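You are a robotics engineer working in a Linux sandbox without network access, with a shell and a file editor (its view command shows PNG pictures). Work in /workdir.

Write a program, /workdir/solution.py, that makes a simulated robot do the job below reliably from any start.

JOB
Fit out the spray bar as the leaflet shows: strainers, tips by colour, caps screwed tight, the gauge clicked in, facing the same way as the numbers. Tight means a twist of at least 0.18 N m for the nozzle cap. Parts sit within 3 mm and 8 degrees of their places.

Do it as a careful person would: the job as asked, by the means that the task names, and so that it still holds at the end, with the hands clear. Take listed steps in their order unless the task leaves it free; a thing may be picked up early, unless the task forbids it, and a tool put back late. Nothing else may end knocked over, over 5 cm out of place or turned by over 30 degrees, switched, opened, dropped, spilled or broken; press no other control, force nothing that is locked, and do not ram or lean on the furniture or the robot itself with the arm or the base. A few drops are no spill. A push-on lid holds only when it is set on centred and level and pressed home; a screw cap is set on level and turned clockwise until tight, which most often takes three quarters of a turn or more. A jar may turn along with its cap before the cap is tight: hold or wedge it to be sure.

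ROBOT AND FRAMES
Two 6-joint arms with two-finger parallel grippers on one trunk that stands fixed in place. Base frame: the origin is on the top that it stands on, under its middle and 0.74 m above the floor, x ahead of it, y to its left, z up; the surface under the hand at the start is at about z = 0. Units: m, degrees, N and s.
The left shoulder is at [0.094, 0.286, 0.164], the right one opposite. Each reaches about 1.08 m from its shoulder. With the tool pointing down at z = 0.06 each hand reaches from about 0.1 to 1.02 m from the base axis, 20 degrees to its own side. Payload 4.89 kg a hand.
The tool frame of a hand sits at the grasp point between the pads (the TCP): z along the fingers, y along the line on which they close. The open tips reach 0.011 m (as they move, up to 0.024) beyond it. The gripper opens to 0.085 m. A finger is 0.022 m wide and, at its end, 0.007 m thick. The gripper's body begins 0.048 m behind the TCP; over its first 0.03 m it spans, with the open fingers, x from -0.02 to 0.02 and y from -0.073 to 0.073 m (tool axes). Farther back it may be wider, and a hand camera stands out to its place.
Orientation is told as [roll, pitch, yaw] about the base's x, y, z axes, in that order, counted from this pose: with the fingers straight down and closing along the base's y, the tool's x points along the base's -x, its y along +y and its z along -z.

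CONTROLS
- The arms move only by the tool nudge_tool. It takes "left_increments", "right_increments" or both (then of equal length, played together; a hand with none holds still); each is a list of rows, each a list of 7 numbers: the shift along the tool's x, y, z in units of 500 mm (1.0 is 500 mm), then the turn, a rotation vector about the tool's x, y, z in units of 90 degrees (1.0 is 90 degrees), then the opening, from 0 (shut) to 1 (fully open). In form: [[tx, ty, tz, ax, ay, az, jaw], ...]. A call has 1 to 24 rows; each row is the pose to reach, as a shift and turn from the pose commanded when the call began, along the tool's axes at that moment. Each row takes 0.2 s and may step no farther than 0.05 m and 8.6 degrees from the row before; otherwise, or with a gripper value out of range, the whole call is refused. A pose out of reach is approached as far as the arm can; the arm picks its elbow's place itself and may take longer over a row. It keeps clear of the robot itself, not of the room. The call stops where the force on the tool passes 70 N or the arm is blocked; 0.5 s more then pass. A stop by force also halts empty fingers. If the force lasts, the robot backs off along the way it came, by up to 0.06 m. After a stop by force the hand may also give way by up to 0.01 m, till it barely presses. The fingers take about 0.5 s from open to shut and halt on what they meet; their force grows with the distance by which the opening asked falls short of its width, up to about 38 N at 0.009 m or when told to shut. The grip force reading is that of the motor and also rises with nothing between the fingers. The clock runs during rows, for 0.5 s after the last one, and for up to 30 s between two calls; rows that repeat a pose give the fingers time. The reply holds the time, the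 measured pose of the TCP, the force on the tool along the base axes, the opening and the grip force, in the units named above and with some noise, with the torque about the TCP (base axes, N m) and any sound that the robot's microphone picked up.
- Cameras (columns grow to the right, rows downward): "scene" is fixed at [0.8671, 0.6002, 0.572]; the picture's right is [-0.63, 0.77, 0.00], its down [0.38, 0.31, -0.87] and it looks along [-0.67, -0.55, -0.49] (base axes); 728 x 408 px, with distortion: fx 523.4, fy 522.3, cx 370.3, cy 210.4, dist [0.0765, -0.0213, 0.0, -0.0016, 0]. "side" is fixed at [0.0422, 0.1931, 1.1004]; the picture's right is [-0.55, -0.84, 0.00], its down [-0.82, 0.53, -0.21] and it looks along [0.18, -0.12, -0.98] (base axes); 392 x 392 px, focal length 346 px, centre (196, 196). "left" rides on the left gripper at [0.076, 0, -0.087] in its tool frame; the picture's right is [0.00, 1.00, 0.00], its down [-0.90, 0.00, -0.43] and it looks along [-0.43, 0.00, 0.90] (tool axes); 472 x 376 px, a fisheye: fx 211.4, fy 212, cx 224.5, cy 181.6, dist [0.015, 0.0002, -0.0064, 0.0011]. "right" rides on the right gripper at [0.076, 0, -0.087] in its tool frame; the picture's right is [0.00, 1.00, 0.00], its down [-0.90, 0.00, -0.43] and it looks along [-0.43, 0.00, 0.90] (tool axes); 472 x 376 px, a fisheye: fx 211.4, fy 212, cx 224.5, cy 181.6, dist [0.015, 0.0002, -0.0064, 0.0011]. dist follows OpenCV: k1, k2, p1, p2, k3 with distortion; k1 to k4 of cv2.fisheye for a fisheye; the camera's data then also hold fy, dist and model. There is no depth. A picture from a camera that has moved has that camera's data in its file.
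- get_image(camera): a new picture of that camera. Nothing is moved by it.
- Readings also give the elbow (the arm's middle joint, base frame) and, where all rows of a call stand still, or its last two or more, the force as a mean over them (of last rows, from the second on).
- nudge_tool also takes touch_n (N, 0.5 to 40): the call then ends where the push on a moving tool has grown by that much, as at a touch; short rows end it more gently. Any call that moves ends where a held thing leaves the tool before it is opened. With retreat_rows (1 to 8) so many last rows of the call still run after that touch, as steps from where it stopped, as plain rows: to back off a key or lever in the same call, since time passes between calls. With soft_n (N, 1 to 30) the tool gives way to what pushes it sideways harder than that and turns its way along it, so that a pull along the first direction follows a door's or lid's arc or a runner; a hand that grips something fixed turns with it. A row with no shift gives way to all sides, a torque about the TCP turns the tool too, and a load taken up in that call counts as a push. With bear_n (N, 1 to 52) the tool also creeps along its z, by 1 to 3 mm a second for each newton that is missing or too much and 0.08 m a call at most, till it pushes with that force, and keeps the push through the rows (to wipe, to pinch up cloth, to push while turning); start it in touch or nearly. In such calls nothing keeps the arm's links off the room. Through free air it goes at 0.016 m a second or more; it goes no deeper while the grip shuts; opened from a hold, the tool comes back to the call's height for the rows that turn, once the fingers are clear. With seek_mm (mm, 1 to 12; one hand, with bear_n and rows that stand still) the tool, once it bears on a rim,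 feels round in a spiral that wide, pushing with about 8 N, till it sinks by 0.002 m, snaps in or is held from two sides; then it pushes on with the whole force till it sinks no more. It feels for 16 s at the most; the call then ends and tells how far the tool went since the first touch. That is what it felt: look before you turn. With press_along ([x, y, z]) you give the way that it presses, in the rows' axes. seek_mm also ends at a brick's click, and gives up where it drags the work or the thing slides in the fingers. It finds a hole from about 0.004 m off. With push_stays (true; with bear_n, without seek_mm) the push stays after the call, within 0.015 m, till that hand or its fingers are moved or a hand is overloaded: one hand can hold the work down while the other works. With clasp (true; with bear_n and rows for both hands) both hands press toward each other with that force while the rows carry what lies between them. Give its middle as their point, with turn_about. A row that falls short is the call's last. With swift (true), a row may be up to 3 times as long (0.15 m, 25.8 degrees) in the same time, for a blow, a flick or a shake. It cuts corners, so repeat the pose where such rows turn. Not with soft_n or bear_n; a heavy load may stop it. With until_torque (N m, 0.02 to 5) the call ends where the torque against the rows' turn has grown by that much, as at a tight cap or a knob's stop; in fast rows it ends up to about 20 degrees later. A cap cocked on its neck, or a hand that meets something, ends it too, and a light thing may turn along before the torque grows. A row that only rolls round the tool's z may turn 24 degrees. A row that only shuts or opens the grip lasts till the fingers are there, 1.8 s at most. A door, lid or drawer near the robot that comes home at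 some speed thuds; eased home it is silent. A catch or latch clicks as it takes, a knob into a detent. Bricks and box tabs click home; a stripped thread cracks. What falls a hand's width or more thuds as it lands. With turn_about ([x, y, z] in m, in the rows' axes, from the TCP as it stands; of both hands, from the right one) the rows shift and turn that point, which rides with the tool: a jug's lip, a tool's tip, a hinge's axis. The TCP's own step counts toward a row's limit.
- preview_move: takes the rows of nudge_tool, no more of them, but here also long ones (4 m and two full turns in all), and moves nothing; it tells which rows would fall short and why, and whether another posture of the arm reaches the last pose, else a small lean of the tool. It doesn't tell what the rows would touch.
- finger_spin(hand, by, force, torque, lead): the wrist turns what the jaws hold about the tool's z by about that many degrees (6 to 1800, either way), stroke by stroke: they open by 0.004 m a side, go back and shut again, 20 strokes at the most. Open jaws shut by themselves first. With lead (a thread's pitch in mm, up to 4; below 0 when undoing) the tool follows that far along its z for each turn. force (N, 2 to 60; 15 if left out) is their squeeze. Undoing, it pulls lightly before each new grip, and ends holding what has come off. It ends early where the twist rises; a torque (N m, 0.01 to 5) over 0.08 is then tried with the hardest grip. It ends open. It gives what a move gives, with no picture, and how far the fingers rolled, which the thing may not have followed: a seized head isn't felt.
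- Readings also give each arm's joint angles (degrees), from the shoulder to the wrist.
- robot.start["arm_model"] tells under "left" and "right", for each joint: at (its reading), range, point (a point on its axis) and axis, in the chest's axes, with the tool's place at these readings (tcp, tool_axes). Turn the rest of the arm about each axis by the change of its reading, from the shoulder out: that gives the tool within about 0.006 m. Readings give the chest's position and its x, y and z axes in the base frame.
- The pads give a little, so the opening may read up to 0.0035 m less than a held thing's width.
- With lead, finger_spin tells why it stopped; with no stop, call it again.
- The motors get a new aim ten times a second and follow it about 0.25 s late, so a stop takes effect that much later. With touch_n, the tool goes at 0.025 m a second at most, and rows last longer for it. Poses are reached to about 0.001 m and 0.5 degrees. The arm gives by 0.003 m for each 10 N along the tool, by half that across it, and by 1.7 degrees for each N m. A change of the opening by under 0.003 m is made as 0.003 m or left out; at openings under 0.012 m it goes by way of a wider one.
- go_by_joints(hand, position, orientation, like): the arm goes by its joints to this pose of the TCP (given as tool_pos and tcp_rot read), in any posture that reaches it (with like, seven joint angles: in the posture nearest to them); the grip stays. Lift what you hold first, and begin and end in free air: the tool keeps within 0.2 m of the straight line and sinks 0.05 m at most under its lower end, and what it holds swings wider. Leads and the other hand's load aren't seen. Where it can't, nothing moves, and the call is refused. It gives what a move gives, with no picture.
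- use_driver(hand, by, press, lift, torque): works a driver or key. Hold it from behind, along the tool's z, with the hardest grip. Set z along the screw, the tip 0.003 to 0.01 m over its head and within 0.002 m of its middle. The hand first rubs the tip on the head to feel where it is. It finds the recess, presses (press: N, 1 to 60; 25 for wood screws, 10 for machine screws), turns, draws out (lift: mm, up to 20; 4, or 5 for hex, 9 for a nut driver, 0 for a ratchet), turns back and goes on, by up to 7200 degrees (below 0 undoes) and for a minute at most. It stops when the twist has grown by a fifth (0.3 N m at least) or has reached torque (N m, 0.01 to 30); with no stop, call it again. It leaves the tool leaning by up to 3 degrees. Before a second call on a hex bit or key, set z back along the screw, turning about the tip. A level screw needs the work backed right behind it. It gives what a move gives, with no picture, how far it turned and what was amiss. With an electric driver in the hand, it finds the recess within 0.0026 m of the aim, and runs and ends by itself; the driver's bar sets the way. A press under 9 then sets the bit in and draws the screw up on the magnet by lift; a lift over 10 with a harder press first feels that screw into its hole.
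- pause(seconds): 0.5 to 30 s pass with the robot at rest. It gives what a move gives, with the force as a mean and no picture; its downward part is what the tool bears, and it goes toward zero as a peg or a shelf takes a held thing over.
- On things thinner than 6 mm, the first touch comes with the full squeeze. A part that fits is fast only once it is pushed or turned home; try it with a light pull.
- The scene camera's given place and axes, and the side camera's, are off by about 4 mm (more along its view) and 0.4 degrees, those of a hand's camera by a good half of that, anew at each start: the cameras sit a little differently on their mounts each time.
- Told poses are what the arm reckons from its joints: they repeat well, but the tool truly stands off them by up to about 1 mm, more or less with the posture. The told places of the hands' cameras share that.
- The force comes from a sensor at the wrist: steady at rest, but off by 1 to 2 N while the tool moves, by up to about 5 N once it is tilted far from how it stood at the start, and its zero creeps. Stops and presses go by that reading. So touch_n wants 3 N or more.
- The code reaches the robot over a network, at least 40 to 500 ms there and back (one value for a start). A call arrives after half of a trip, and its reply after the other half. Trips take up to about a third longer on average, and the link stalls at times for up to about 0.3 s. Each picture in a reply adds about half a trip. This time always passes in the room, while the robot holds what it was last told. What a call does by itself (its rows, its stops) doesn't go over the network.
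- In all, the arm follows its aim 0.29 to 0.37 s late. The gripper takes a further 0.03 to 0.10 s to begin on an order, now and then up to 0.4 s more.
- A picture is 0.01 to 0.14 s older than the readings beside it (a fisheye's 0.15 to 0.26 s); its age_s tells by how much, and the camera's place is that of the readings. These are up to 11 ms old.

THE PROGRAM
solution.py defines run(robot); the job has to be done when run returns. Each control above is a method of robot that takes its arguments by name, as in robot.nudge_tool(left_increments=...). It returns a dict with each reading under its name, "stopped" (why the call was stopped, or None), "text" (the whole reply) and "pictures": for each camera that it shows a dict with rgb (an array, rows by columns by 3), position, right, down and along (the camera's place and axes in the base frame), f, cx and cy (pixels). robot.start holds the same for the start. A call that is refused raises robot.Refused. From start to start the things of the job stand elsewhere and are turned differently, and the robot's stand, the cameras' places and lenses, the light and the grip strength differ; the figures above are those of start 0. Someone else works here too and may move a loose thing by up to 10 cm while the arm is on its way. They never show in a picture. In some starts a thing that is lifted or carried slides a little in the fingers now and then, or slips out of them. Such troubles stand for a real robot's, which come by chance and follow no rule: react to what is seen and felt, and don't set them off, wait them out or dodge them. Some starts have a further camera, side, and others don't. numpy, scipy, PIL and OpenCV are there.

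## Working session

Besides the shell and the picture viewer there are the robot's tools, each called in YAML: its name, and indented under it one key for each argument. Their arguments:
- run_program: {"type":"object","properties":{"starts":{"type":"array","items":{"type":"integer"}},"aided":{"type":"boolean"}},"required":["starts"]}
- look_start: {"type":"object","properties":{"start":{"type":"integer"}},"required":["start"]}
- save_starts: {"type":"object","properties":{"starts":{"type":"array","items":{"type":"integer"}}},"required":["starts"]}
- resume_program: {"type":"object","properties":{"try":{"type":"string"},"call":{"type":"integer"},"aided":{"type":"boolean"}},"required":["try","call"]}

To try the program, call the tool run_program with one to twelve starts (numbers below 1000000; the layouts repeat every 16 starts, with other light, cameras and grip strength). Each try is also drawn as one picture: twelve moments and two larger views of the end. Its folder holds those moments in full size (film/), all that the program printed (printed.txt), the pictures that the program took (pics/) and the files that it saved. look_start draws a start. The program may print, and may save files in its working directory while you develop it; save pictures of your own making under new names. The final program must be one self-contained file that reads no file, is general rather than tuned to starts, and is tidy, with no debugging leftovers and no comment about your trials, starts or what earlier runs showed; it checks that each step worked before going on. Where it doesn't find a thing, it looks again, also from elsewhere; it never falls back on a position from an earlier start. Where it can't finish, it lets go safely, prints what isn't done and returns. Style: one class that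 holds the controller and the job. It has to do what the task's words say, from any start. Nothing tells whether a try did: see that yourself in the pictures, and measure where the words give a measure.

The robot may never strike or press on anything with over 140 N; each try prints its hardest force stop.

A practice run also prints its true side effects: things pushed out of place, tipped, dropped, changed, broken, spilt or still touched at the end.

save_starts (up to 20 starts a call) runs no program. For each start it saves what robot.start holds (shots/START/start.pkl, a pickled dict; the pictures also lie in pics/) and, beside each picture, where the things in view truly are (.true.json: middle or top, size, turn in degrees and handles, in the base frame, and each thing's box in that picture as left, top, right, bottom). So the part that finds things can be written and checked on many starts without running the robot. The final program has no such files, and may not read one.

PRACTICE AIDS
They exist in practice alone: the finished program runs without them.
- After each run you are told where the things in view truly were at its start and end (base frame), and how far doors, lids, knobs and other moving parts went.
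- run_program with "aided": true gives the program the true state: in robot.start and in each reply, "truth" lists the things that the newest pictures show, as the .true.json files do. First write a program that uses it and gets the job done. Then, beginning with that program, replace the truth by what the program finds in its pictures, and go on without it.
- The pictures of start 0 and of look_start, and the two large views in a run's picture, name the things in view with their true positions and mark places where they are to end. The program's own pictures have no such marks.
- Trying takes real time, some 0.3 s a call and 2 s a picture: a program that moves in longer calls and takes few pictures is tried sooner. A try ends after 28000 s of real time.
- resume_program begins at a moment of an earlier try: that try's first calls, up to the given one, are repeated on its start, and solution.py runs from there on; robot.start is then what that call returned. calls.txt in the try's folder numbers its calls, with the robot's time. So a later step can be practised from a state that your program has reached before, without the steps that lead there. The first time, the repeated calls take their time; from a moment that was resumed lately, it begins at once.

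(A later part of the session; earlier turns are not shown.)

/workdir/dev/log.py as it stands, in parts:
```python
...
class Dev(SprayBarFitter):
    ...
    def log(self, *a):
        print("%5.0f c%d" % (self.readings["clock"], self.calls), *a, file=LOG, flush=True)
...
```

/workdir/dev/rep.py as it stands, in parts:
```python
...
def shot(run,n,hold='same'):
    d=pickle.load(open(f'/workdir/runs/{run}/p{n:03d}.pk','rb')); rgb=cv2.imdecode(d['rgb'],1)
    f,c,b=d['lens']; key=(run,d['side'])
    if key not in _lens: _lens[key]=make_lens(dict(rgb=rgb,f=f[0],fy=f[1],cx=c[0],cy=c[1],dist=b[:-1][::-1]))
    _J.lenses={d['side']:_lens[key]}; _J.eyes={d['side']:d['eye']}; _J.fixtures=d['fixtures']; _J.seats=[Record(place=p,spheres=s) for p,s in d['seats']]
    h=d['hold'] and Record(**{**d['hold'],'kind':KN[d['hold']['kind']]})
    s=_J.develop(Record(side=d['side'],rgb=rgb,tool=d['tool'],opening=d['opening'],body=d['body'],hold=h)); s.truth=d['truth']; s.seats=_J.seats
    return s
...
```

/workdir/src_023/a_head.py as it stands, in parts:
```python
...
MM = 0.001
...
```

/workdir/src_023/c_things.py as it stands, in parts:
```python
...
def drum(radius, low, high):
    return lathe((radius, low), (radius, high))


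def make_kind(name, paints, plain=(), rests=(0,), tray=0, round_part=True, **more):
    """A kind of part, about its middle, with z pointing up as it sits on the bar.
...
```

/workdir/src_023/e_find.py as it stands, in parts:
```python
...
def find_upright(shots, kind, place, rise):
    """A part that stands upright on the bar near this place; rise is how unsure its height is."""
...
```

```bash
cd /workdir && sed -n 420,671p src/f_job.py
```

```text
            clear = match > 0.1
        if not clear or norm(place - seat.place) > 0.008:
            raise RuntimeError("the place on the bar doesn't look as it should")
        place = np.append(place[:2], NECK_TOP)
        seat.place = seat.place + (place - seat.place) * (0.4 if seat.done else 1)  # mounted parts have some play
        return place

    # ------------------------------------------------------------ handling

    def fetch(self, part, seat):
        """Look closely at a part and lift it; returns the plan that it was taken for."""
        try:
            plan = self.plan(part, seat, find_clutter(self.overview, part, 0.006))
        except RuntimeError:  # its pose is still rough, so look from above
            plan = self.plan(Record(kind=part.kind, place=part.place + UP * 0.06, axes=part.axes), seat, ())
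        for _ in range(4):
            last = plan
            self.park(OTHER[plan.hand])
            self.jaws[plan.hand] = plan.pick.hold.width + 2 * PLAY
            shots = self.inspect(plan.hand, plan.pick, part.place)
            off = self.find_again(shots, part)
            plan = self.plan(part, seat, find_clutter(shots, part, 0.002), last)
            if off < 0.025 and plan.hand == last.hand and norm(rotation_vector(plan.pick.axes.T @ last.pick.axes)) < 35:
                break
        else:
            raise RuntimeError(f"the {part.kind.name} isn't seen clearly")
        self.close_on(plan.hand, plan.pick)
        self.loose = [other for other in self.loose if other is not part]
        self.held[plan.hand] = plan.pick.hold
        self.lift(plan.hand)
        return plan

    def close_on(self, hand, pick):
        """Bring the fingers round a part and shut them."""
        self.jaws[hand] = pick.hold.width + 2 * PLAY
        self.travel(hand, pick.place - pick.axes[:, 2] * APPROACH, pick.axes)
        self.engaged[hand] = True
        self.slide(hand, pick.place, pick.axes, step=0.003, touch=6)
        if norm(self.tool(hand).place - pick.place) > 0.0025:
            raise RuntimeError(f"the fingers met something on their way to the {pick.hold.kind.name}")
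        self.grip(hand, 0)
        if not -0.0035 < self.opening(hand) - pick.hold.width < 0.0025:
            raise RuntimeError(f"the fingers missed the {pick.hold.kind.name}")

    def lift(self, hand):
        """Raise the held part: straight up or, close beside the bar, back along the tool."""
        tool = self.tool(hand)
        ways = np.array([UP, 0.1 * UP - tool.axes[:, 2]]) * APPROACH
        swept = carried(self.shape(hand), tool.place + np.linspace(0.2 * ways, ways, 6), tool.axes)
        room = np.minimum(self.thing_gaps(swept).min((0, 2)), 0.003)
        self.engaged[hand] = False
        self.slide(hand, tool.place + ways[room.argmax()], step=0.012)

    def let_go(self, hand):
        """Open the fingers and draw them out of the way."""
        self.held[hand], self.engaged[hand] = None, False
        if not self.jaws[hand]:
            self.grip(hand, self.opening(hand) + 2 * PLAY)
        tool = self.tool(hand)
        self.slide(hand, tool.place - tool.axes[:, 2] * APPROACH, step=0.012)

    def aim(self, hand, goal, like):
        """The pose of the tool that has the held part at its goal."""
        for put in self.rate(hand, goal, [self.held[hand]], goal.seat, like=like):
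            return put
        raise RuntimeError(f"the {goal.kind.name} can't be put in place as it is held")

    def lower(self, hand, put, rise):
        """Lower the held part till it touches, slowly over the last rise; returns how far above its goal it is."""
        self.travel(hand, put.place + UP * (rise + 0.03), put.axes)
        self.engaged[hand] = True
        self.slide(hand, put.place + UP * (rise + 0.01), put.axes)
        self.slide(hand, put.place - UP * 0.002, put.axes, step=0.0012, touch=5)
        return self.tool(hand).place[2] - put.place[2]

    def set_aside(self, hand, planned=(), like=None):
        """Set the held part down on a free spot of the table."""
        hold = self.held[hand]
        for goals in (planned, self.stages(hold.kind, hold)):
            options = [(goal, put) for goal in goals for put in self.rate(hand, goal, [hold], like=like)]
            if options:
                goal, put = min(options, key=lambda option: option[0].cost + option[1].cost)
                self.lower(hand, put, 0)
                self.loose.insert(0, goal)
                return self.let_go(hand)
        raise RuntimeError(f"there is nowhere to set the {hold.kind.name} down")

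    def insert(self, hand, goal, like):
        """Look at the held part and its seat, bring it home there, and let go."""
        kind, seat = goal.kind, goal.seat
        put, rise, slack = self.aim(hand, goal, like), kind.entry - kind.seat, kind.home - kind.seat
        shots = self.inspect(hand, Record(place=put.place + UP * rise, axes=put.axes), goal.place, 24)
        self.held[hand], seat.doubtful = find_held(shots, self.held[hand]), kind is not GAUGE
        if self.held[hand].match < 0.55 and kind is not GAUGE:
            raise RuntimeError(f"the {kind.name} has shifted in the fingers")
        sighted = self.find_seat(shots, seat)
        goal.place = (seat.place if kind is CAP else sighted) + UP * kind.seat
        put = self.aim(hand, goal, put.axes)
        short = self.lower(hand, put, rise)
        if not (self.click_in(hand, put) if kind is GAUGE else short < slack or self.feel_in(hand, put, slack)):
            raise RuntimeError(f"the {kind.name} doesn't go in")
        self.let_go(hand)

    def bear_down(self, hand, rows, force, **options):
        still = np.zeros((rows, 3))
        self.nudge(hand, still, still, bear_n=force, press_along=(-self.tool(hand).axes[2]).tolist(), **options)

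    def feel_in(self, hand, put, slack):
        """Feel round for the hole under the held part; tells whether the part sank in."""
        self.bear_down(hand, 2, 8, seek_mm=3)
        short, hold = self.tool(hand).place[2] - put.place[2], self.held[hand]
        if hold.kind is CAP and abs(short - 0.011) < 0.004:  # it rests on the tip's flange, so it is upside down
            hold.axes = hold.axes @ turn(X, 180)
        return short < slack

    def click_in(self, hand, put):
        """Push the gauge home; tells whether it was heard to click, or else is down and withstands a light pull."""
        for force in (30, 40, 40):
            self.bear_down(hand, 12, force, soft_n=3)
            if "snap" in self.readings["text"]:
                return True
            place = self.tool(hand).place
            if norm((place - put.place)[:2]) > 0.006:
                return False
        return place[2] < put.place[2] + 0.003 and self.slide(hand, place + UP * 0.02, step=0.001, touch=8)

    def reach_over(self, goal):
        """A hand, the nearer one if it can, and its pose for gripping a part on its seat; a cap from straight above."""
        holds = [hold for hold in self.holds[goal.kind.name]
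                 if hold.mounts and hold.cost == 0 and (hold.lean == 0 or goal.kind is not CAP)]
        for hand in sorted(HANDS, key=lambda name: norm(self.tool(name).place - goal.place)):
            picks = self.rate(hand, goal, holds, goal.seat, like=self.tool(hand).axes)
            if picks:
                self.park(OTHER[hand])
                return hand, min(picks, key=lambda pick: pick.cost)
        raise RuntimeError(f"the place of the {goal.kind.name} is out of reach")

    def is_seated(self, goal):
        """Look whether a part sits upright on its seat."""
        hand, pick = self.reach_over(goal)
        self.jaws[hand] = pick.hold.width + 2 * PLAY
        shots = self.inspect(hand, pick, goal.place)
        seen = find_upright(shots, goal.kind.mounted, goal.place, 0.0007 if goal.kind is CAP else 0.003)
        return seen.match > (0.88 if goal.kind is STRAINER else SURE) and norm(seen.place - goal.place) < 0.0045

    def spin(self, hand, by, torque):
        """Screw or unscrew; tells how far the fingers rolled, and whether the twist rose to that torque."""
        lead = THREAD_PITCH * np.sign(by)
        stop = self.call(hand, "finger_spin", hand=hand, by=by, force=20, torque=torque, lead=lead)
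        self.jaws[hand] = self.opening(hand)
        return abs(self.readings["fingers rolled"]), "torque asked" in (stop or "")

    def tighten(self, goal):
        """Screw down a cap that is set on its neck. One that binds early is cocked, and is taken off again."""
        hand, pick = self.reach_over(goal)
        self.close_on(hand, pick)
        turned = 0
        for _ in range(3):
            rolled, tight = self.spin(hand, 720, CAP_TORQUE)
            turned += rolled
            if tight:
                break
        if tight and turned > 540:
            return self.let_go(hand)
        self.spin(hand, -1440, 3 * CAP_TORQUE)
        self.grip(hand, 0)
        self.held[hand] = pick.hold
        raise RuntimeError("the cap doesn't screw down")

    def back_off(self):
        """After a setback: set down what is held, and draw the hands up."""
        for hand in HANDS:
            if self.engaged[hand] and self.held[hand]:
                self.engaged[hand] = self.slide(hand, self.tool(hand).place + UP * APPROACH, step=0.002, touch=8)
            if self.engaged[hand]:
                self.let_go(hand)
            elif self.held[hand]:
                self.set_aside(hand)

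    # ------------------------------------------------------------ the job

    def choose(self, kind, thorough):
        """The part to take next. The table is surveyed anew if one is missing or none has served."""
        def listed():
            return sorted((part for part in self.loose if part.kind is kind), key=lambda part: part.tries // 2)

        if len(listed()) < self.needed(kind) or listed()[0].tries > 3:
            self.phantoms += [part for part in listed() if part.tries > 3]
            self.take_stock(self.sweep(sum(VIEWPOINTS[:1 + thorough], ())))
        for part in listed():
            part.tries += 1
            return part
        raise RuntimeError(f"no {kind.name} is found")

    def attempt(self, step):
        """Take a part one move on, and strike its step off the list once it is fitted."""
        kind, seat = step.kind, self.seats[step.neck]
        goal = self.seated(kind, seat)
        if not (seat.doubtful and self.is_seated(goal)):
            if seat.doubtful and seat.done and not self.is_seated(self.seated(seat.done[-1].kind, seat)):
                self.steps.insert(0, seat.done.pop())
                raise RuntimeError(f"{self.steps[0].name} has come off")
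            plan = self.fetch(self.choose(kind, step.attempts > 3), seat)
            if not plan.goal.seat:
                self.regrips += 1
                return self.set_aside(plan.hand, [plan.goal], plan.put.axes)
            goal = plan.goal
            self.insert(plan.hand, goal, plan.put.axes)
            if kind is not GAUGE and not self.is_seated(goal):
                raise RuntimeError(f"the {kind.name} isn't seated")
        if kind is CAP:
            self.tighten(goal)
        seat.spheres = np.vstack([seat.spheres, carried(kind.spheres, goal.place, goal.axes)])
        seat.done.append(self.steps.pop(0))
        seat.doubtful, self.shunned, self.regrips = False, [], 0

    def work(self):
        """Go through the steps in their order."""
        while self.steps:
            step = self.steps[0]
            step.attempts += 1
            if step.attempts > 14:
                raise RuntimeError(f"{step.name} could not be fitted")
            try:
                if self.shunned:
                    self.back_off()
                self.attempt(step)
            except (RuntimeError, self.robot.Refused) as setback:
                self.report(f"Trying again: {setback}.")
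                self.shunned.append(self.course)

    def report(self, news):
        print(news)

    def withdraw(self):
        """Leave nothing in the hands, and take them clear of the work."""
        for action in (self.back_off, self.back_off, *[partial(self.park, hand) for hand in HANDS]):
            with suppress(RuntimeError, self.robot.Refused):
                action()

    def run(self):
        try:
            self.find_fixtures()
            self.work()
        except (RuntimeError, self.robot.Refused) as failure:
            self.report(f"Stopped: {failure}. Not done: {', '.join(step.name for step in self.steps)}.")
        finally:
            self.withdraw()


def run(robot):
    SprayBarFitter(robot).run()
```

```bash
cd /workdir && cat src/a_head.py src/c_things.py; cat runs/024_start65/log.txt | cut -c1-260; sed -n 1,40p runs/024_start103/log.txt | cut -c1-220
```

```text
"""Fit out the spray bar: strainers, tips by colour, caps screwed tight, then the gauge.

Everything is found with the two hand cameras. Lengths are in metres unless they are scaled by MM,
and angles are in degrees. A pose is a place and a matrix whose columns are the axes.
"""
from contextlib import suppress
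from functools import cache, partial
from itertools import product
from types import SimpleNamespace as Record

import cv2
import numpy as np
from scipy.ndimage import binary_opening, distance_transform_edt, map_coordinates, maximum_filter
from scipy.optimize import least_squares, minimize
from scipy.sparse.csgraph import dijkstra
from scipy.spatial import ConvexHull
from scipy.spatial.transform import Rotation

MM = 0.001
X, Y, UP = np.eye(3)
DOWN = np.diag([-1.0, 1.0, -1.0])
CIRCLE = np.array([[np.cos(a), np.sin(a), 0.0] for a in np.radians(np.arange(0, 360, 15))])

HANDS = ("left", "right")
OTHER = {"left": "right", "right": "left"}
FULL_OPENING = 0.085
STILL = np.zeros((2, 3))  # shifts or turns of rows that don't move
CAMERA_EYE = np.array([0.076, 0.0, -0.088])  # in the tool frame, before calibration
CAMERA_AXES = np.array([[0, 1, 0], [-0.9022, 0, -0.4313], [-0.4313, 0, 0.9022]]).T

TABLE_LOW, TABLE_HIGH = np.array([-0.07, -0.62]), np.array([0.74, 0.59])
TIP_COLOURS = ("red", "yellow", "green", "red")  # as the leaflet gives them for necks 1 to 4
NECK_PLACES = (0.257, 0.192, 0.127, 0.062)       # along the bar, from the gauge's socket
NECK_TOP = 0.0745
CAP_TORQUE = 0.3                                 # N m
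THREAD_PITCH = 1.5                               # mm
SURE = 0.7                                       # the match from which a part counts as seen

PLAY = 0.005        # between each pad and a part, as the fingers come and go
APPROACH = 0.045    # length of the straight way to and from a part
# From where the table is surveyed: x, y on the hand's own side, and the tool's pitch.
VIEWPOINTS = ((0.46, 0.38, 20), (0.42, 0.13, 20)), ((0.55, 0.42, 0), (0.52, 0.06, 0), (0.36, 0.2, 25))
JOINT_WEIGHTS = (1, 1, 1, 0.5, 0.5, 0.2)  # of each joint's turn in the length of a way
STEEPEST = 62       # the most that the tool leans from the vertical


# ---------------------------------------------------------------- the things of the job

def lathe(*rings):
    """Corners of a convex turned shape, from its (radius, height) pairs in millimetres."""
    return np.vstack([CIRCLE * radius + UP * height for radius, height in rings]) * MM


def drum(radius, low, high):
    return lathe((radius, low), (radius, high))


def make_kind(name, paints, plain=(), rests=(0,), tray=0, round_part=True, **more):
    """A kind of part, about its middle, with z pointing up as it sits on the bar.

    paints: the convex pieces that show in each colour layer; plain: its other pieces;
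    rests: the tilts at which it stays put; tray: height (mm) of what it may stand on in place of the table.
    """
    pieces = [(paint, piece) for paint, group in [*paints.items(), (None, plain)] for piece in group]
    shapes = [piece for _, piece in pieces]
    points, painted = np.vstack(shapes), np.vstack(next(iter(paints.values()))[:2])
    spheres = np.array([(*piece.mean(0), norm(piece - piece.mean(0)).max()) for piece in shapes])
    return Record(name=name, paints=list(paints), pieces=pieces, points=points, spheres=spheres,
                  middle=painted.mean(0), radius=norm(painted[:, :2]).max(), reach=norm(points).max(),
                  solids=[solid(piece) for piece in shapes], rests=rests, tray=tray * MM, round=round_part, **more)


def make_tip(colour):
    nose, flange = lathe((6.5, -3), (6.1, 8), (4.2, 12)), drum(10.5, -6, -3)
    return make_kind(
        colour + " tip", {colour: [flange, nose, lathe((3.6, -12), (4.2, -11), (4.2, -6))]},
        rests=(0, 41, 108), stages={(41, 0): 0, (0, 0): 0, (108, 0): 5}, tray=6,
        grips=[(4, 13, (4, 2), 40), (-4.5, 21, (3,), -1)], seat=0.0093, entry=0.0153, home=0.0125,
        mounted=make_kind("mounted tip", {colour: [flange, nose]}))


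# stages: how it may be set down for a new grip (tilt, and roll about its z), with the costs.
#     A gauge that is set down on its edge falls flat.
# grips: height and width (mm) of a place to hold it, depths (mm) of that place behind the fingertips,
#     the most that the tool may lean to the part as it is mounted and, unless the part is round,
#     the turns of the pads (about the part's x, then about its z).
# seat: height of its middle over the neck when mounted; entry: the same where it first can touch;
#     home: the height from which it finds its way alone. mounted: what then shows of it.
STRAINER = make_kind(
    "strainer", {"blue": [drum(10.3, 8.8, 12), drum(6.7, 0.4, 9), drum(6.2, -12, -9.5)]}, [drum(6.7, -10.5, 0.4)],
    rests=(0, 80, 180), stages={(0, 0): 0, (80, 0): 1.5, (180, 0): 12}, tray=5,
    grips=[(10.4, 21, (5, 3.5), 50), (-5, 13.4, (4,), -1)], seat=-0.0087, entry=0.012, home=0.002,
    mounted=make_kind("mounted strainer", {"blue": [drum(10.5, 8.8, 12)]}))
TIPS = {colour: make_tip(colour) for colour in TIP_COLOURS}
NUT = lathe((16.4, -9.5), (16.4, 6), (15, 9.5))
CAP = make_kind(
    "cap", {"dark": [NUT]}, rests=(0, 90), stages={(0, 0): 0, (90, 0): 12}, tray=8,
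    grips=[(0, 33, (4, 1.5), 50)], seat=0.0045, entry=0.031, home=0.0085,
    mounted=make_kind("mounted cap", {"dark": [NUT]}, [drum(7, 9.5, 16)]))
CASE = drum(20, -11, 11)[:, [2, 0, 1]] + UP * 0.015
GAUGE = make_kind(
    "gauge", {"brass": [lathe((3, -35), (4, -33.5), (4, -21)), drum(7.3, -21, -3)], "steel": [CASE]},
    rests=(0, 90, 78), stages={(90, 0): 0, (90, 180): 0, (90, 50): 8, (90, -50): 8}, round_part=False,
    grips=[(15, 40, (7, 4), 70, *product(range(-45, 46, 15), (0, 180))), (15, 22, (12, 7), 70, (0, 90), (0, 270))],
    seat=0.0205, entry=0.035, home=0.0205)
KINDS = STRAINER, *TIPS.values(), CAP, GAUGE
SOCKET = make_kind("socket", {"brass": [drum(10.5, -14, 0)]}, [drum(10.5, -34, -14)])  # and its mirror image in the bar

# In the bar's frame, whose y runs from the socket to the inlet and whose x points away from the numbers.
BAR_BODY = box((-17.5, -21, 0), (17.5, 302, 55)) * MM
BAR_FEET = [box((-wide, middle - 12, 0), (wide, middle + 12, high)) * MM
            for middle in (32, 224) for wide, high in ((43, 13), (25, 35))]
BAR_INLET = [piece[::2, [0, 2, 1]] + UP * 0.0345 for piece in (drum(13, 302, 331), drum(21.5, 331, 337))]
# In the leaflet's frame, whose x points from its lower edge to its back.
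LEAFLET = np.array([(x, y, z) for y in (-214, 214) for x, z in ((-4, 0), (141, 265), (155, 265), (190, 0))]) * MM
# The robot's own camera post.
POST = np.vstack([[(-0.06, 0, 0.03, 0.05)], beads((-0.04, 0, 0.11), (-0.15, 0, 0.11), 4, 0.04),
                  beads((-0.045, 0, 0.15), (-0.19, 0, 0.8), 24, 0.022)])


def placed(points, thing):
    return thing.place + points @ thing.axes.T


def stand_height(kind, axes):
    """Height of a part's middle over the surface that it rests on."""
    return -(kind.points @ axes[2]).min()


def rest_axes(tilt, heading):
    """Axes of a part at rest. A lying gauge has its dial, which is its x, down; a leaning one is on its rim."""
    return turn(UP, heading) @ turn(Y, tilt) @ turn(UP, 90 * (tilt % 90 > 0))


def list_holds(kind):
    """The ways to hold a part: its poses in the tool frame, each with a cost."""
    holds = []
    for height, width, depths, steepest, *turns in kind.grips:
        tip = fingertip(width * MM)
        pad = np.array(list(product(range(-12, 13, 2), [width / 2 + 0.5], tip / MM + np.arange(1, -30, -2)))) * MM
        pads = np.vstack([pad, pad * [1, -1, 1]])
        for (twist, flip), lean, depth, aside in product(
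                turns or [(0, 0)], range(-170, 181, 10), depths, (0, -4, 4, -7, 7)):
            axes = (turn(UP, flip) @ turn(X, twist) @ turn(Y, lean) @ DOWN).T
            place = np.array([aside * MM, 0, tip - depth * MM]) - axes[:, 2] * height * MM
            if min(depth_outside(piece, (pads - place) @ axes).min() for piece in kind.solids) > 0.0003:
                cost = (aside / 7) ** 2 + 0.8 * depths.index(depth) + 0.5 * (twist / 45) ** 2 + 4 * (flip % 180 > 0)
                cost += 2.5 * (kind is GAUGE and axes[0, 2] > 0.1)  # the case would hide the stem from the camera
                holds.append(Record(kind=kind, place=place, axes=axes, width=width * MM, height=height * MM, cost=cost,
                                    mounts=abs(lean) <= steepest, lean=lean))
    return holds + (list_pinches(kind) if kind.round else [])


def list_pinches(kind):
    """Holds aslant or by the ends, which only serve to get a part away from a wall."""
    holds = []
    for twist, lean in product((-90, -75, -60, -45, -30, 30, 45, 60, 75, 90), range(0, 360, 20)):
        axes = (turn(X, twist) @ turn(Y, lean) @ DOWN).T
        points = kind.points @ axes.T
        ends = np.array([points[reach > reach.max() - 0.0002].mean(0) for reach in (-points[:, 1], points[:, 1])])
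        span = ends[1] - ends[0]
        if angle(span, Y) < 27 and (abs(twist) < 90 or lean == 0):
            for aside in (0, -0.005, 0.005):
                place = np.array([aside, 0, fingertip(span[1]) - 0.003]) - ends.mean(0) - UP * abs(span[2]) / 2
                holds.append(Record(kind=kind, place=place, axes=axes, width=span[1], mounts=False, lean=lean,
                                    cost=5 + (angle(span, Y) / 15) ** 2 + abs(aside) / 0.005))
    return holds
   20 c12 stock p4 eyes ['(-1.1 0.5 4.3)', '(1.6 -0.8 -3.8)'] socket (299.3 -122.4 74.5) gau[486, -341]0.96
   20 c12 == gauge 5 try 0 real 97
   20 c12   plan right c6.9(2.0 3.2 1.6) lean-40 w40 tilt 50>57 
   50 c18   inspect p5-6 [[-8, 120, -56], [11, -20, -103]] base 38
   50 c18   locate gauge (486.8 -341.5 10.9) t90 h81 m0.98 TRUE-est (1.2 0.5 0.1) t90 y169
   50 c18   dial [ 0.  0. -1.]
   50 c18   plan right c7.0(2.1 3.2 1.6) lean-40 w40 tilt 50>57 
   62 c21   closed op 38.8 off (0.2 0.8 0.5)
   64 c22   slow route 2.4 [[  19.   21.  139.  179.  137. -115.]
 [  -3.    4.  119.   73.   59.  145.]]
   81 c28   inspect p7-8 [[-19, 13, -55], [-47, -90, -89]] base 26
   81 c28   held d (0.0 0.0 0.0) turn [-0.  0.  0.] m0.95 tilt 0.1 TRUE-old(tool) (-1.0 0.1 1.8) t2 y-90
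   81 c28   upright socket (301.8 -121.8 74.1) m0.96 d (2.4 0.6 -0.4) 
   84 c31     > stopped in row 12 (right hand): TOUCH on  F [1.2, 0.1, -0.1] op 0.0388
   87 c31   lowered short 12.4 F [1.2, 0.1, -0.1]
  263 c129 MAP [[15.0, 14.7, 15.0, 15.0, 14.8, 15.3, 15.2], [14.8, 15.1, 13.9, 13.7, 14.3, 15.1, 15.1], [15.0, 14.9, 12.5, 13.0, 13.0, 13.7, 14.9], [15.0, 13.9, 12.8, 12.1, 12.2, 15.0, 15.1], [14.8, 14.9, 13.6, 14.9, 11.9, 15.0, 15.0], [15.1, 15.0, 14.9, 15.1,
  264 c131     > stopped in row 7 (right hand): TOUCH on   F [1.0, -0.6, 0.6] op 0.0388
  269 c132   felt went (2.8 -1.8 -1.2)
  272 c133   felt went (1.3 -0.2 -1.1)
  275 c134   felt went (0.5 -0.1 -0.2)
  275 c134   fast False (5.0 -1.8 12.5)
  275 c134 !! SETBACK the gauge doesn't go in.
  288 c139     > stopped in row 10 (right hand): TOUCH on  F [1.8, -0.8, -0.2] op 0.0388
  290 c139   lowered short 1.1 F [1.8, -0.8, -0.2]
  293 c141 == gauge 5 try 1 real 470
  293 c141   plan right c7.1(3.4 2.7 1.0) lean-30 w40 tilt 60>30 
  299 c145   inspect p9-10 [[15, 120, -68], [-6, -79, -84]] base 51
  299 c145   locate gauge (340.8 -344.8 11.0) t90 h-91 m0.98 TRUE-est (-0.8 -0.2 -0.0) t90 y-2
  299 c145   dial [-0. -0. -1.]
  299 c145   plan right c7.2(3.5 2.7 1.0) lean-30 w40 tilt 60>30 
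  312 c148   closed op 0.0 off (0.0 -0.9 0.1)
  312 c148 !! SETBACK the fingers missed the gauge.
  315 c150 == gauge 5 try 2 real 496
  315 c150   plan right c7.8(3.0 1.3 3.6) lean40 w40 tilt 50>42 
  326 c155   inspect p11-12 [[-23, 80, -57], [-69, -100, -95]] base 51
  326 c155   locate gauge (414.4 -396.6 16.7) t78 h-87 m0.89 TRUE-est (-2.4 5.6 -5.7) t90 y-2
  326 c155   dial [ 1.    0.05 -0.  ]
  326 c155   plan right c10.6(5.6 1.0 4.0) lean-20 w22 tilt 58>20 
  341 c160   inspect p13-14 [[15, 100, -68], [14, -100, -67]] base 52
  341 c160   locate gauge (412.2 -391.2 11.0) t90 h-92 m0.98 TRUE-est (-0.2 0.2 0.0) t90 y-2
  341 c160   dial [-0. -0. -1.]
  341 c160   plan right c7.1(5.2 0.9 1.1) lean-30 w40 tilt 60>33 
  353 c163   closed op 38.5 off (-0.7 0.1 0.1)
  368 c170   inspect p15-16 [[-20, 43, -58], [-21, -38, -58]] base 23
  368 c170   held d (0.0 -0.0 0.0) turn [-0.  0.  0.] m0.94 tilt 0.3 TRUE-old(tool) (0.1 0.4 0.4) t0 y-90
  368 c170   upright socket (301.4 -121.8 74.1) m0.96 d (-0.4 -0.0 -0.4) 
  371 c173     > stopped in row 12 (right hand): TOUCH on  F [0.5, 0.3, 0.9] op 0.0385
  374 c173   lowered short 12.0 F [0.5, 0.3, 0.9]
  564 c271 MAP [[14.0, 13.7, 13.4, 12.0, 12.5, 14.1, 14.0], [14.1, 13.1, 12.5, 11.0, 11.5, 13.9, 14.0], [13.9, 12.6, 12.6, 10.0, 11.8, 14.0, 14.0], [14.0, 13.9, 12.9, 13.9, 12.1, 13.9, 13.8], [14.1, 14.0, 13.8, 14.1, 14.0, 13.9, 14.0], [13.8, 14.0, 13.8, 14.1,
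  566 c273     > stopped in row 15 (right hand): TOUCH on  F [0.6, 0.2, 1.9] op 0.0385
  569 c274     >  heard: snap F [-1.4, -0.9, 30.5] op 0.0385
  572 c274   felt went (0.8 0.1 -10.1)
  572 c274   fast True (0.4 -0.2 -0.6)
  583 c278 LEAFLET [([0.539, 0.056, 0.133], -89.0)] GAUGE [([0.3, -0.122, 0.095], -90.0, 1)]
  583 c278 END real 871 left 0
   21 c12 stock p4 eyes ['(0.5 0.1 1.6)', '(2.3 -1.2 1.2)'] socket (297.3 -272.4 74.5) gau[536, -325]0.97
   21 c12 == gauge 5 try 0 real 97
   21 c12   plan right c9.0(1.5 0.9 1.6) lean-70 w40 tilt 20>20 STAGE (405.0 -175.0 11.0) t90
   55 c18   inspect p5-6 [[-12, 101, -59], [-12, -81, -60]] base 54
   55 c18   locate gauge (554.1 -296.4 10.8) t90 h81 m0.24 TRUE-est (-105.1 -31.6 0.2) t90 y-90
   55 c18   locate gauge (457.6 -353.5 16.8) t78 h-124 m0.14 TRUE-est (-8.6 25.5 -5.8) t90 y-90
   55 c18   locate gauge (446.5 -355.2 11.0) t90 h-109 m0.16 TRUE-est (2.5 27.2 0.0) t90 y-90
   55 c18   locate gauge (555.5 -294.3 10.9) t90 h90 m0.21 TRUE-est (-106.5 -33.7 0.1) t90 y-90
   55 c18 !! SETBACK the gauge isn't where it was seen.
   55 c18 == gauge 5 try 1 real 193
  101 c28 stock p10 eyes ['(0.5 0.1 1.6)', '(2.3 -1.2 1.2)'] socket (297.3 -272.4 74.5) gau[446, -330]0.97
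  101 c28   plan right c6.5(1.0 0.3 0.2) lean-90 w40 tilt 0>0 STAGE (405.0 -170.0 11.0) t90
  129 c34   inspect p11-12 [[-15, 80, -60], [-15, -80, -60]] base 50
  129 c34   locate gauge (449.8 -328.2 10.9) t90 h-179 m0.98 TRUE-est (-0.8 0.2 0.1) t90 y-90
  129 c34   dial [-0. -0. -1.]
  129 c34   plan right c6.6(1.1 0.3 0.2) lean-90 w40 tilt 0>0 STAGE (405.0 -170.0 11.0) t90
  146 c37   closed op 39.9 off (-0.1 -0.2 0.6)
  153 c41     > stopped in row 11 (right hand): TOUCH on  F [0.3, 0.2, 0.6] op 0.0399
  156 c41   lowered short 0.4 F [0.3, 0.2, 0.6]
  160 c43 == gauge 5 try 2 real 319
  160 c43   plan left c4.2(1.8 1.3 1.1) lean-40 w40 tilt 50>42 
  172 c48   inspect p13-14 [[13, 119, -103], [38, -40, -95]] base 37
  172 c48   locate gauge (405.9 -169.0 10.9) t90 h89 m0.98 TRUE-est (0.1 0.0 0.1) t90 y180
  172 c48   dial [ 0.  0. -1.]
  172 c48   plan left c4.2(1.8 1.3 1.1) lean-40 w40 tilt 50>42 
  186 c51   closed op 38.4 off (0.4 0.0 0.1)
  200 c58   inspect p15-16 [[-21, -17, -58], [-37, 69, -75]] base 24
  200 c58   held d (0.0 -0.0 0.0) turn [-0.  0.  0.] m0.96 tilt 0.3 TRUE-old(tool) (0.4 0.1 0.5) t0 y-90
  200 c58   upright socket (301.0 -271.9 74.1) m0.97 d (3.7 0.5 -0.4) 
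  204 c61     > stopped in row 14 (left hand): TOUCH on   F [1.6, -0.6, 2.2] op 0.0384
  207 c61   lowered short 10.6 F [1.6, -0.6, 2.2]
  399 c159 MAP [[14.5, 14.6, 14.4, 11.9, 14.6, 14.7, 14.5], [14.5, 13.6, 14.3, 12.2, 12.6, 14.6, 14.5], [14.6, 13.2, 13.1, 10.8, 10.8, 13.5, 14.6], [14.5, 14.6, 13.0, 11.1, 12.0, 14.6, 13.9], [14.2, 14.5, 14.3, 12.2, 14.
  401 c161     > stopped in row 15 (left hand): TOUCH on   F [2.2, -0.8, 1.0] op 0.0384
  404 c162     >  heard: snap F [1.6, 0.4, 28.7] op 0.0384
  407 c162   felt went (0.5 0.0 -11.0)
  407 c162   fast True (0.6 -0.1 -0.6)
  419 c166 LEAFLET [([0.582, -0.063, 0.133], -83.0)] GAUGE [([0.3, -0.272, 0.095], -90.0, 0)]
  419 c166 END real 677 left 0
```

```bash
cd /workdir && cat > /tmp/sb.py <<'E'
import glob,re,numpy as np
D=[]
for f in sorted(glob.glob('runs/02[0-4]_start*/log.txt')):
    t=open(f).read()
    g=re.search(r'GAUGE \[\(\[([-\d.]+), ([-\d.]+), ([-\d.]+)\]',t)
    s=re.findall(r'upright socket \(([-\d.]+) ([-\d.]+) ([-\d.]+)\) m([\d.]+) d \(([-\d. ]+)\)',t)
    sh=re.findall(r'upright socket.*\n.*\n.*lowered short ([\d.]+).*\n((?:.*\n)*?).*fast (\w+) (.*)',t)
    print(f[5:-8], g and g.groups(), [x[:2] for x in s], [(a,c,d) for a,b,c,d in sh])
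E
python3 /tmp/sb.py; grep -n "def find_held" -A28 src/e_find.py; grep -n "def find_upright" -A18 src/e_find.py
```

```text
020_start64 None [('300.3', '-172.1')] [('10.8', 'True', '(0.2 0.0 -4.6)')]
020_start65 None [('301.6', '-121.9')] [('12.9', 'True', '(1.0 -0.9 -0.1)')]
020_start66 None [('249.0', '-222.7')] [('12.7', 'True', '(1.3 0.7 1.4)')]
020_start67 None [('300.7', '-171.1')] []
020_start68 None [] []
020_start69 None [('301.2', '-170.8')] [('13.6', 'True', '(0.7 -0.5 0.2)')]
020_start71 None [('300.9', '-271.7')] [('11.9', 'True', '(0.2 -0.6 0.8)')]
020_start73 None [('249.0', '-172.5')] [('16.9', 'True', '(2.6 -0.2 2.6)')]
020_start74 None [('301.5', '-170.8'), ('299.1', '-172.5'), ('299.6', '-172.4')] [('14.3', 'False', '(3.1 -0.8 5.0)'), ('16.5', 'True', '(1.5 1.0 1.6)')]
020_start76 None [('298.5', '-172.9')] []
020_start77 None [('298.5', '-172.7')] [('16.2', 'True', '(1.4 0.2 1.8)')]
020_start78 None [('300.3', '-171.8')] []
022_start70 ('0.283', '-0.284', '0.02') [] []
022_start72 ('0.3', '-0.172', '0.095') [('300.7', '-171.8')] [('11.0', 'True', '(-0.3 -0.1 -1.2)')]
022_start75 ('0.301', '-0.222', '0.095') [('301.1', '-221.4')] [('13.9', 'True', '(0.6 -0.3 0.2)')]
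022_start79 ('0.407', '-0.298', '0.015') [] []
022_start80 ('0.3', '-0.172', '0.095') [('302.0', '-172.2'), ('300.2', '-172.2')] [('14.2', 'True', '(0.0 0.2 -2.6)')]
022_start83 ('0.301', '-0.172', '0.095') [('300.0', '-172.1')] [('12.9', 'True', '(1.0 -0.3 -1.5)')]
022_start84 ('0.301', '-0.172', '0.095') [('301.9', '-170.9')] [('12.5', 'True', '(0.5 -0.2 0.0)')]
022_start85 ('0.301', '-0.172', '0.095') [('301.4', '-171.5')] [('10.9', 'True', '(0.2 -0.3 -0.7)')]
022_start89 ('0.25', '-0.172', '0.095') [('250.4', '-171.3')] [('11.9', 'True', '(0.6 0.0 0.3)')]
022_start90 ('0.406', '-0.193', '0.011') [] []
022_start92 ('0.301', '-0.172', '0.095') [('300.9', '-172.2')] [('10.0', 'True', '(1.0 0.3 -0.5)')]
022_start94 ('0.525', '-0.264', '0.011') [] []
023_start100 None [('300.8', '-171.5')] [('10.6', 'True', '(0.7 0.7 0.0)')]
023_start101 None [('300.2', '-171.8'), ('300.4', '-172.0')] [('13.5', 'False', '(6.7 -7.9 7.7)'), ('11.5', 'True', '(0.3 0.8 -0.4)')]
023_start102 None [('301.7', '-171.2')] [('10.6', 'True', '(0.1 -0.5 -0.5)')]
023_start103 None [('300.8', '-271.5')] [('13.7', 'True', '(-0.0 -0.2 0.3)')]
023_start104 None [('302.0', '-171.0')] [('10.9', 'True', '(-0.2 -0.6 -0.6)')]
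023_start105 None [('251.0', '-172.3')] [('10.9', 'True', '(0.1 0.3 -0.8)')]
023_start106 None [('300.4', '-171.4')] [('12.1', 'True', '(-0.6 0.0 0.2)')]
023_start107 None [('301.4', '-221.1')] [('12.5', 'True', '(0.2 -0.7 -0.3)')]
023_start96 None [('301.1', '-172.5')] [('11.7', 'True', '(-0.1 0.0 -1.6)')]
023_start97 None [('300.4', '-121.6')] [('12.4', 'True', '(0.1 -0.6 0.3)')]
023_start98 None [('251.6', '-221.9'), ('252.0', '-221.9')] [('14.0', 'True', '(-0.3 2.0 -2.9)')]
023_start99 None [('299.7', '-171.2')] [('10.5', 'True', '(0.9 -0.3 -1.8)')]
024_start101 ('0.3', '-0.173', '0.095') [('300.4', '-171.9')] [('11.8', 'True', '(1.1 0.5 0.0)')]
024_start103 ('0.3', '-0.272', '0.095') [('301.0', '-271.9')] [('10.6', 'True', '(0.6 -0.1 -0.6)')]
024_start107 ('0.3', '-0.222', '0.095') [('301.3', '-221.5')] [('11.1', 'True', '(0.6 -0.3 -0.1)')]
024_start65 ('0.3', '-0.122', '0.095') [('301.8', '-121.8'), ('301.4', '-121.8')] [('12.4', 'False', '(5.0 -1.8 12.5)'), ('12.0', 'True', '(0.4 -0.2 -0.6)')]
024_start73 ('0.25', '-0.172', '0.095') [('251.7', '-171.9')] [('10.9', 'True', '(1.0 0.6 0.5)')]
024_start74 ('0.3', '-0.172', '0.095') [('301.6', '-170.6')] [('14.6', 'True', '(0.2 0.3 0.0)')]
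024_start80 ('0.3', '-0.172', '0.095') [('302.1', '-172.3')] [('14.3', 'True', '(0.6 -0.1 -1.9)')]
024_start96 ('0.3', '-0.172', '0.095') [('301.3', '-172.5')] [('12.9', 'True', '(0.8 0.4 -1.6)')]
024_start98 ('0.25', '-0.222', '0.095') [('251.8', '-221.8')] [('12.3', 'True', '(0.4 -0.3 -0.4)')]
024_start99 ('0.3', '-0.172', '0.095') [('299.9', '-171.4')] [('9.9', 'True', '(0.7 0.2 -0.4)')]
114:def find_held(shots, hold):
115-    """Where a held part truly sits in the tool frame. What shows in one picture alone is background."""
116-    shot = shots[0]
117-    layers = {paint: np.min([other.layers[paint] for other in shots], 0) for paint in hold.kind.paints}
118-    view = Record(lens=shot.lens, eye=(shot.eye - shot.tool.place) @ shot.tool.axes, axes=CAMERA_AXES,
119-                  sight=shot.sight @ shot.tool.axes, hand=shot.fingers, layers=layers)
120-    patches = gather([view], hold.kind, hold.place, False, margin=0.008)
121-    for patch in patches:  # glare washes colours out, and the room behind a cap may be as dark as the cap
122-        patch.missing, patch.stray = (0.0, 1.0) if hold.kind is CAP else (1.0, 0.0)
123-    lengthwise = hold.axes[:, 2]
124-    ways = np.array([lengthwise * 0.004, np.cross(Y, lengthwise) * 0.0015, Y * 0.0003])
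125-    turns = np.array([Y * 6, hold.axes[:, 0] * 4] if hold.kind is GAUGE else [Y * 3])
126-    firm, slid = [fit_pose(patches, hold, ways * share, turns * share, UP * hold.height, swell=1.0)
127-                  for share in (0.15, 1)]
128-    return Record(**{**vars(hold), **vars(slid if slid.misfit < 0.7 * firm.misfit - 8 else firm)})
129-
130-
131-def find_upright(shots, kind, place, rise):
132-    """A part that stands upright on the bar near this place; rise is how unsure its height is."""
133-    guess = Record(kind=kind, place=place, axes=np.eye(3))
134-    for margin in (0.009, 0.004):
135-        patches = gather(shots, kind, guess.place, False, margin)
136-        guess.place = np.append(guess.place[:2], place[2])
137-        guess = fit_pose(patches, guess, np.diag([0.004, 0.004, rise]))
138-    return guess
139-
140-
141-def find_leaflet(shots):
142-    """The leaflet, by the patch of table that it covers."""
131:def find_upright(shots, kind, place, rise):
132-    """A part that stands upright on the bar near this place; rise is how unsure its height is."""
133-    guess = Record(kind=kind, place=place, axes=np.eye(3))
134-    for margin in (0.009, 0.004):
135-        patches = gather(shots, kind, guess.place, False, margin)
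136-        guess.place = np.append(guess.place[:2], place[2])
137-        guess = fit_pose(patches, guess, np.diag([0.004, 0.004, rise]))
138-    return guess
139-
140-
141-def find_leaflet(shots):
142-    """The leaflet, by the patch of table that it covers."""
143-    grid = level_grid(TABLE_LOW, TABLE_HIGH, 0.004, 0.0)
144-    bare = np.nan_to_num(np.fmax.reduce(top_views(shots, "bare", grid)), nan=0.5)
145-    edge = [((0, y, 0), X) for y in np.linspace(-0.2, 0.2, 21)]
146-    edge += [((x, -0.21 * side, 0), Y * side) for x in np.linspace(0.012, 0.08, 6) for side in (1, -1)]
147-    points, inward = np.array(edge).swapaxes(0, 1)
148-
149-    def score(poses):
```

```bash
cd /workdir && cat dev/t55.py; cat dev/ed.py; cat dev/build.sh; ls dev; cat dev/log_023.py | sed -n 1,10p; sed -n 1,113p src/e_find.py
```

```text
# crops round a point: t55 RUN:N:x:y:z ...
exec(open('/workdir/dev/rep.py').read())
ims=[]
for a in sys.argv[1:]:
    run,n,*p=a.split(':'); s=shot(run,int(n)); p=np.array(p,float)*MM
    c=project(s,p); r=0.075/norm(p-s.eye)*212; sc=150/r
    M=np.array([[sc,0,150-c[0]*sc],[0,sc,150-c[1]*sc]])
    im=cv2.warpAffine(s.rgb[:,:,::-1].copy(),M,(300,300),flags=cv2.INTER_CUBIC); cv2.putText(im,run[-2:]+':'+n,(5,20),0,0.6,(0,255,255),2)
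    L=np.dstack([s.layers['steel'],s.layers['brass'],s.layers['dark']]); L=(L*255*np.where(np.isfinite(s.depth)|s.hand,0.5,1)[...,None]).astype(np.uint8)
    ims.append(np.vstack([im,cv2.warpAffine(L,M,(300,300))]))
cv2.imwrite('v/a.png',np.hstack(ims))
def sub(f,a,b):
    s=open(f).read(); assert s.count(a)==1,(f,s.count(a),a); open(f,'w').write(s.replace(a,b))
H,G,T,C,F,J=['/workdir/src/'+n+'.py' for n in ('a_head','b_geom','c_things','d_cam','e_find','f_job')]; L='/workdir/dev/log.py'
#!/bin/sh
cd /workdir; cat src/?_*.py > solution.py; [ "$1" = final ] || cat dev/log.py >> solution.py; python3 -m py_compile solution.py && wc -l solution.py
ba0.py
ba1.py
ba2.py
base.py
bench.py
bl.sh
build.sh
cam.py
dry.py
ed.py
exp1.py
exp2.py
exp3.py
exp4.py
exp_head.py
fcal.py
fit0.py
g.py
kin.py
lay.py
load.py
log.py
log_023.py
mont.py
offl.py
old_c_cam.py
rep.py
selfc.py
selfc2.py
show.sh
sim.py
t1.py
t10.py
t11.py
t12.py
t13.py
t14.py
t15.py
t16.py
t17.py
t18.py
t19.py
t2.py
t20.py
t21.py
t22.py
t23.py
t24.py
t25.py
t26.py
t27.py
t28.py
t29.py
t3.py
t30.py
t31.py
t32.py
t33.py
t34.py
t35.py
t36.py
t37.py
t38.py
t39.py
t4.py
t40.py
t41.py
t42.py
t43.py
t44.py
t45.py
t46.py
t47.py
t48.py
t49.py
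t5.py
t50.py
t51.py
t52.py
t53.py
t54.py
t55.py
t56.py
t57.py
t58.py
t6.py
t7.py
t8.py
t9.py
truth.py
x_push.py


# ======== development logging (not part of the final program)
import pickle, time, traceback, sys
LOG = open("log.txt", "w")
STEPS = []; MISCHIEF = 0; FAULT = 0; FLIP = 0; RNG = np.random.default_rng()
def direction(tilt, heading):
    """Unit vector that leans from the vertical by tilt, toward heading."""
    t, h = np.radians(tilt), np.radians(heading)
    return np.array([np.sin(t) * np.cos(h), np.sin(t) * np.sin(h), np.cos(t)])


# ---------------------------------------------------------------- finding things

def level_grid(low, high, cell, height):
    xs, ys = np.arange(low[0], high[0], cell), np.arange(low[1], high[1], cell)
    return np.stack(np.meshgrid(xs, ys, [height], indexing="ij"), -1)[:, :, 0]


def read_grid(grid, values, points):
    """Values of a map at the cells under these points."""
    cells = (points[..., :2] - grid[0, 0, :2]) / (grid[1, 0, 0] - grid[0, 0, 0])
    return map_coordinates(values, [cells[..., 0], cells[..., 1]], order=1, mode="nearest")


def top_views(shots, layer, grid, loose=True):
    """A layer of each picture as it falls on a level grid; NaN where that isn't seen."""
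    return np.array([sample(shot, visible(shot, layer, shot.hand | (loose & np.isfinite(shot.depth))), grid)
                     for shot in shots])


def bare_views(shots, grid):
    """How surely each picture shows empty table on a level grid."""
    return top_views(shots, "bare", grid) * (1 - top_views(shots, "dark", grid))


def find_spots(shots, paint, radius, height, count, low=TABLE_LOW, high=TABLE_HIGH):
    """The points at this height that look most like the middle of a lone patch of a paint."""
    cell = 0.003
    grid = level_grid(low, high, cell, height)
    total, weight = 0.0, 0.0
    for view in top_views(shots, paint, grid):
        known = np.isfinite(view).astype(float)
        (core, cover), (wide, _) = [
            (blurred[..., 0] / (blurred[..., 1] + 1e-6), blurred[..., 1])
            for blurred in (cv2.GaussianBlur(np.dstack([np.nan_to_num(view), known]), (0, 0), scale * radius / cell)
                            for scale in (0.5, 1.4))]
        total, weight = total + cover * (core - 1.2 * wide), weight + cover
    score = total / (weight + 0.5)
    peaks = (score == maximum_filter(score, 7)) & (score > 0.03)
    return grid[peaks][np.argsort(-score[peaks])[:count]]


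def hover(part, tilt):
    """How far a part is above the table or, if it stands upright, above its tray."""
    foot = part.place[2] - stand_height(part.kind, part.axes)
    return min(foot, foot - (0 if tilt else part.kind.tray), key=abs)


def locate(shots, kind, spot, tilts):
    """The pose of a part that rests near a spot with one of these tilts."""
    sight = np.mean([unit(shot.eye - spot) / norm(shot.eye - spot) ** 2 for shot in shots], 0)
    patches = gather(shots, kind, spot, True, margin=0.024 if kind is GAUGE else 0.008, most=900)
    fits = []
    for tilt in tilts:
        for guess in sorted(rest_guesses(kind, tilt, spot, sight), key=lambda guess: -agreement(patches, guess))[:6]:
            part = fit_pose(patches, guess, np.eye(3) * 0.01, free_turns(kind, guess.axes, 1.0))
            foot, fallen = hover(part, tilt), (tilt if kind.round else tilt % 90) > 0
            oddness = min(foot / 0.0015, 0) ** 2 + np.clip(foot / 0.004, 0, 3.5) ** 2 + fallen
            part.tilt, part.cost = tilt, (part.misfit + 20) * (1 + 0.04 * oddness)
            fits.append(part)
    best = min(fits, key=lambda fit: fit.cost)
    patches = gather(shots, kind, best.place, True, margin=0.004)
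    part = fit_pose(patches, best, np.eye(3) * 0.003, free_turns(kind, best.axes, 2.0))
    if abs(angle(part.axes[:, 2], UP) - best.tilt) < 5:
        heading = part.axes[:, 2 if best.tilt % 180 else 0]
        axes = rest_axes(best.tilt, np.degrees(np.arctan2(heading[1], heading[0])))
        guess = Record(kind=kind, place=part.place, axes=axes)
        if (foot := hover(guess, best.tilt)) < 0.0045:
            guess.place = part.place - sight * foot / sight[2]
            part = fit_pose(patches, guess, np.diag([0.003, 0.003, 0.0002]), free_turns(kind, axes, 0.0)[2:])
    part.match = agreement(gather(shots, kind, part.place, True, margin=0.003 if kind is GAUGE else 0.012), part)
    return part


def brightness(shots, part, rings):
    """Log brightness at points of a part's face whose normal is its z, in the pictures that see that face."""
    facing = [shot for shot in shots if angle(shot.eye - part.place, part.axes[:, 2]) < 72]
    values = [sample(shot, visible(shot, "log", shot.hand), placed(rings, part)) for shot in facing]
    return [value for value in values if np.isfinite(value).all()]


def face_dial(shots, gauge):
    """Turn the gauge's pose so that its x leaves the dial, which is told from the back by its dark hub."""
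    rings = np.array([CIRCLE * radius + UP * 11 for radius in (0.7, 1.5, 2.5, 3.5, 6, 8)]) * MM
    evidence = 0.0
    for side in (1, -1):
        face = Record(place=placed(UP * 0.015, gauge), axes=frame(gauge.axes[:, 0] * side))
        for values in brightness(shots, face, rings):
            evidence += side * (min(np.median(values[4:]) - values[:4].min(), 0.36) - 0.18)
    if evidence < 0:
        gauge.axes = gauge.axes @ turn(UP, 180)


def find_clutter(shots, part, margin):
    """What lies round a part: the distances on a grid to the low things, and to the taller blue ones."""
    shots = [Record(**{**vars(shot), "hand": shot.hand | silhouette(shot, part, margin)}) for shot in shots]
    maps = []
    on_cap_tray = part.kind is CAP and part.place[2] > 0.014
    for height in (0.009 if on_cap_tray else 0.013, 0.022):
        grid = level_grid(part.place - 0.11, part.place + 0.11, 0.002, height)
        taken = top_views(shots, "blue", grid) if maps else 1 - bare_views(shots, grid)
        taken = binary_opening(np.fmin.reduce(taken) > 0.5, np.ones((3, 3)))
        taken[0, 0] = True
        maps.append((grid, distance_transform_edt(~taken) * 0.002 - 0.001))
    return maps


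def clutter_gaps(clutter, spheres):
    ways = [(read_grid(grid, distances, spheres), spheres[..., 2] - grid[0, 0, 2]) for grid, distances in clutter]
    return np.min([np.hypot(*np.maximum(way, 0)) for way in ways], 0) - spheres[..., 3]
```

```bash
cd /workdir && cat dev/rep.py; cat > dev/t59.py <<'E'
# socket estimate against its model
exec(open('/workdir/dev/rep.py').read())
import glob,re
cases=[]
for f in sorted(glob.glob('runs/02[2-4]_start*/log.txt')):
    t=open(f).read(); run=f[5:-8]
    for a,b,x,y in re.findall(r'inspect p(\d+)-(\d+).*\n.*held.*\n.*upright socket \(([-\d.]+) ([-\d.]+)',t):
        try: cases.append((run,[shot(run,int(a)),shot(run,int(b))],np.array([round(float(x)/50)*50,round((float(y)+22)/50)*50-22,74.5])*MM))
        except Exception as e: print(run,e)
print(len(cases))
for r,top,deep in [(10.5,0,14),(11,0,14),(11.5,0,14),(10.5,0.5,14),(11,0.5,14),(11,0,17),(10,0,14)]:
    S=make_kind("socket", {"brass": [drum(r, -deep, top)]}, [drum(r, -34, -deep)])
    R=[find_upright(s,S,p+np.array([-0.001,0,0]),0.0007) for _,s,p in cases]
    D=np.array([q.place-c[2] for q,c in zip(R,cases)])/MM
    print(r,top,deep,D.mean(0).round(2),D.std(0).round(2),np.mean([q.match for q in R]).round(3),np.mean([q.misfit for q in R]).round(1))
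E
OMP_NUM_THREADS=1 timeout 560 python3 dev/t59.py
```

```text
exec(open('/workdir/dev/offl.py').read())
import re
KN={k.name:k for k in KINDS}
_J=SprayBarFitter.__new__(SprayBarFitter); _lens={}
def shot(run,n,hold='same'):
    d=pickle.load(open(f'/workdir/runs/{run}/p{n:03d}.pk','rb')); rgb=cv2.imdecode(d['rgb'],1)
    f,c,b=d['lens']; key=(run,d['side'])
    if key not in _lens: _lens[key]=make_lens(dict(rgb=rgb,f=f[0],fy=f[1],cx=c[0],cy=c[1],dist=b[:-1][::-1]))
    _J.lenses={d['side']:_lens[key]}; _J.eyes={d['side']:d['eye']}; _J.fixtures=d['fixtures']; _J.seats=[Record(place=p,spheres=s) for p,s in d['seats']]
    h=d['hold'] and Record(**{**d['hold'],'kind':KN[d['hold']['kind']]})
    s=_J.develop(Record(side=d['side'],rgb=rgb,tool=d['tool'],opening=d['opening'],body=d['body'],hold=h)); s.truth=d['truth']; s.seats=_J.seats
    return s
def truth_of(s,kind,place):
    T=[t for t in s.truth if t['name'] in ("nozzle strainer","spray tip","nozzle cap","pressure gauge") and t['name'][-3:]==kind.name[-3:]]
    return min(T,key=lambda t:norm(np.array(t['centre'])-place),default=None)
def inhand(s):
    return Record(kind=s.hold.kind,place=placed(s.hold.place,s.tool),axes=s.tool.axes@s.hold.axes)
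def events(run,word):
    L=open(f'/workdir/runs/{run}/log.txt').read().split('\n'); out=[]; n=None
    for l in L:
        m=re.search(r'inspect p(\d+)-',l)
        if m: n=int(m[1])
        if word in l: out.append((n,l))
    return out
34
10.5 0 14 [ 1.06  0.31 -0.33] [0.69 0.44 0.15] 0.969 7.9
11 0 14 [ 1.25  0.31 -0.45] [0.73 0.44 0.14] 0.955 14.6
11.5 0 14 [ 1.47  0.34 -0.55] [0.78 0.41 0.14] 0.938 23.4
10.5 0.5 14 [ 1.35  0.33 -0.42] [0.72 0.44 0.15] 0.968 8.8
11 0.5 14 [ 1.55  0.32 -0.53] [0.8  0.46 0.14] 0.953 15.7
11 0 17 [ 1.09  0.32 -0.48] [0.67 0.43 0.16] 0.95 17.0
10 0 14 [ 0.94  0.3  -0.21] [0.64 0.45 0.14] 0.978 3.8
```

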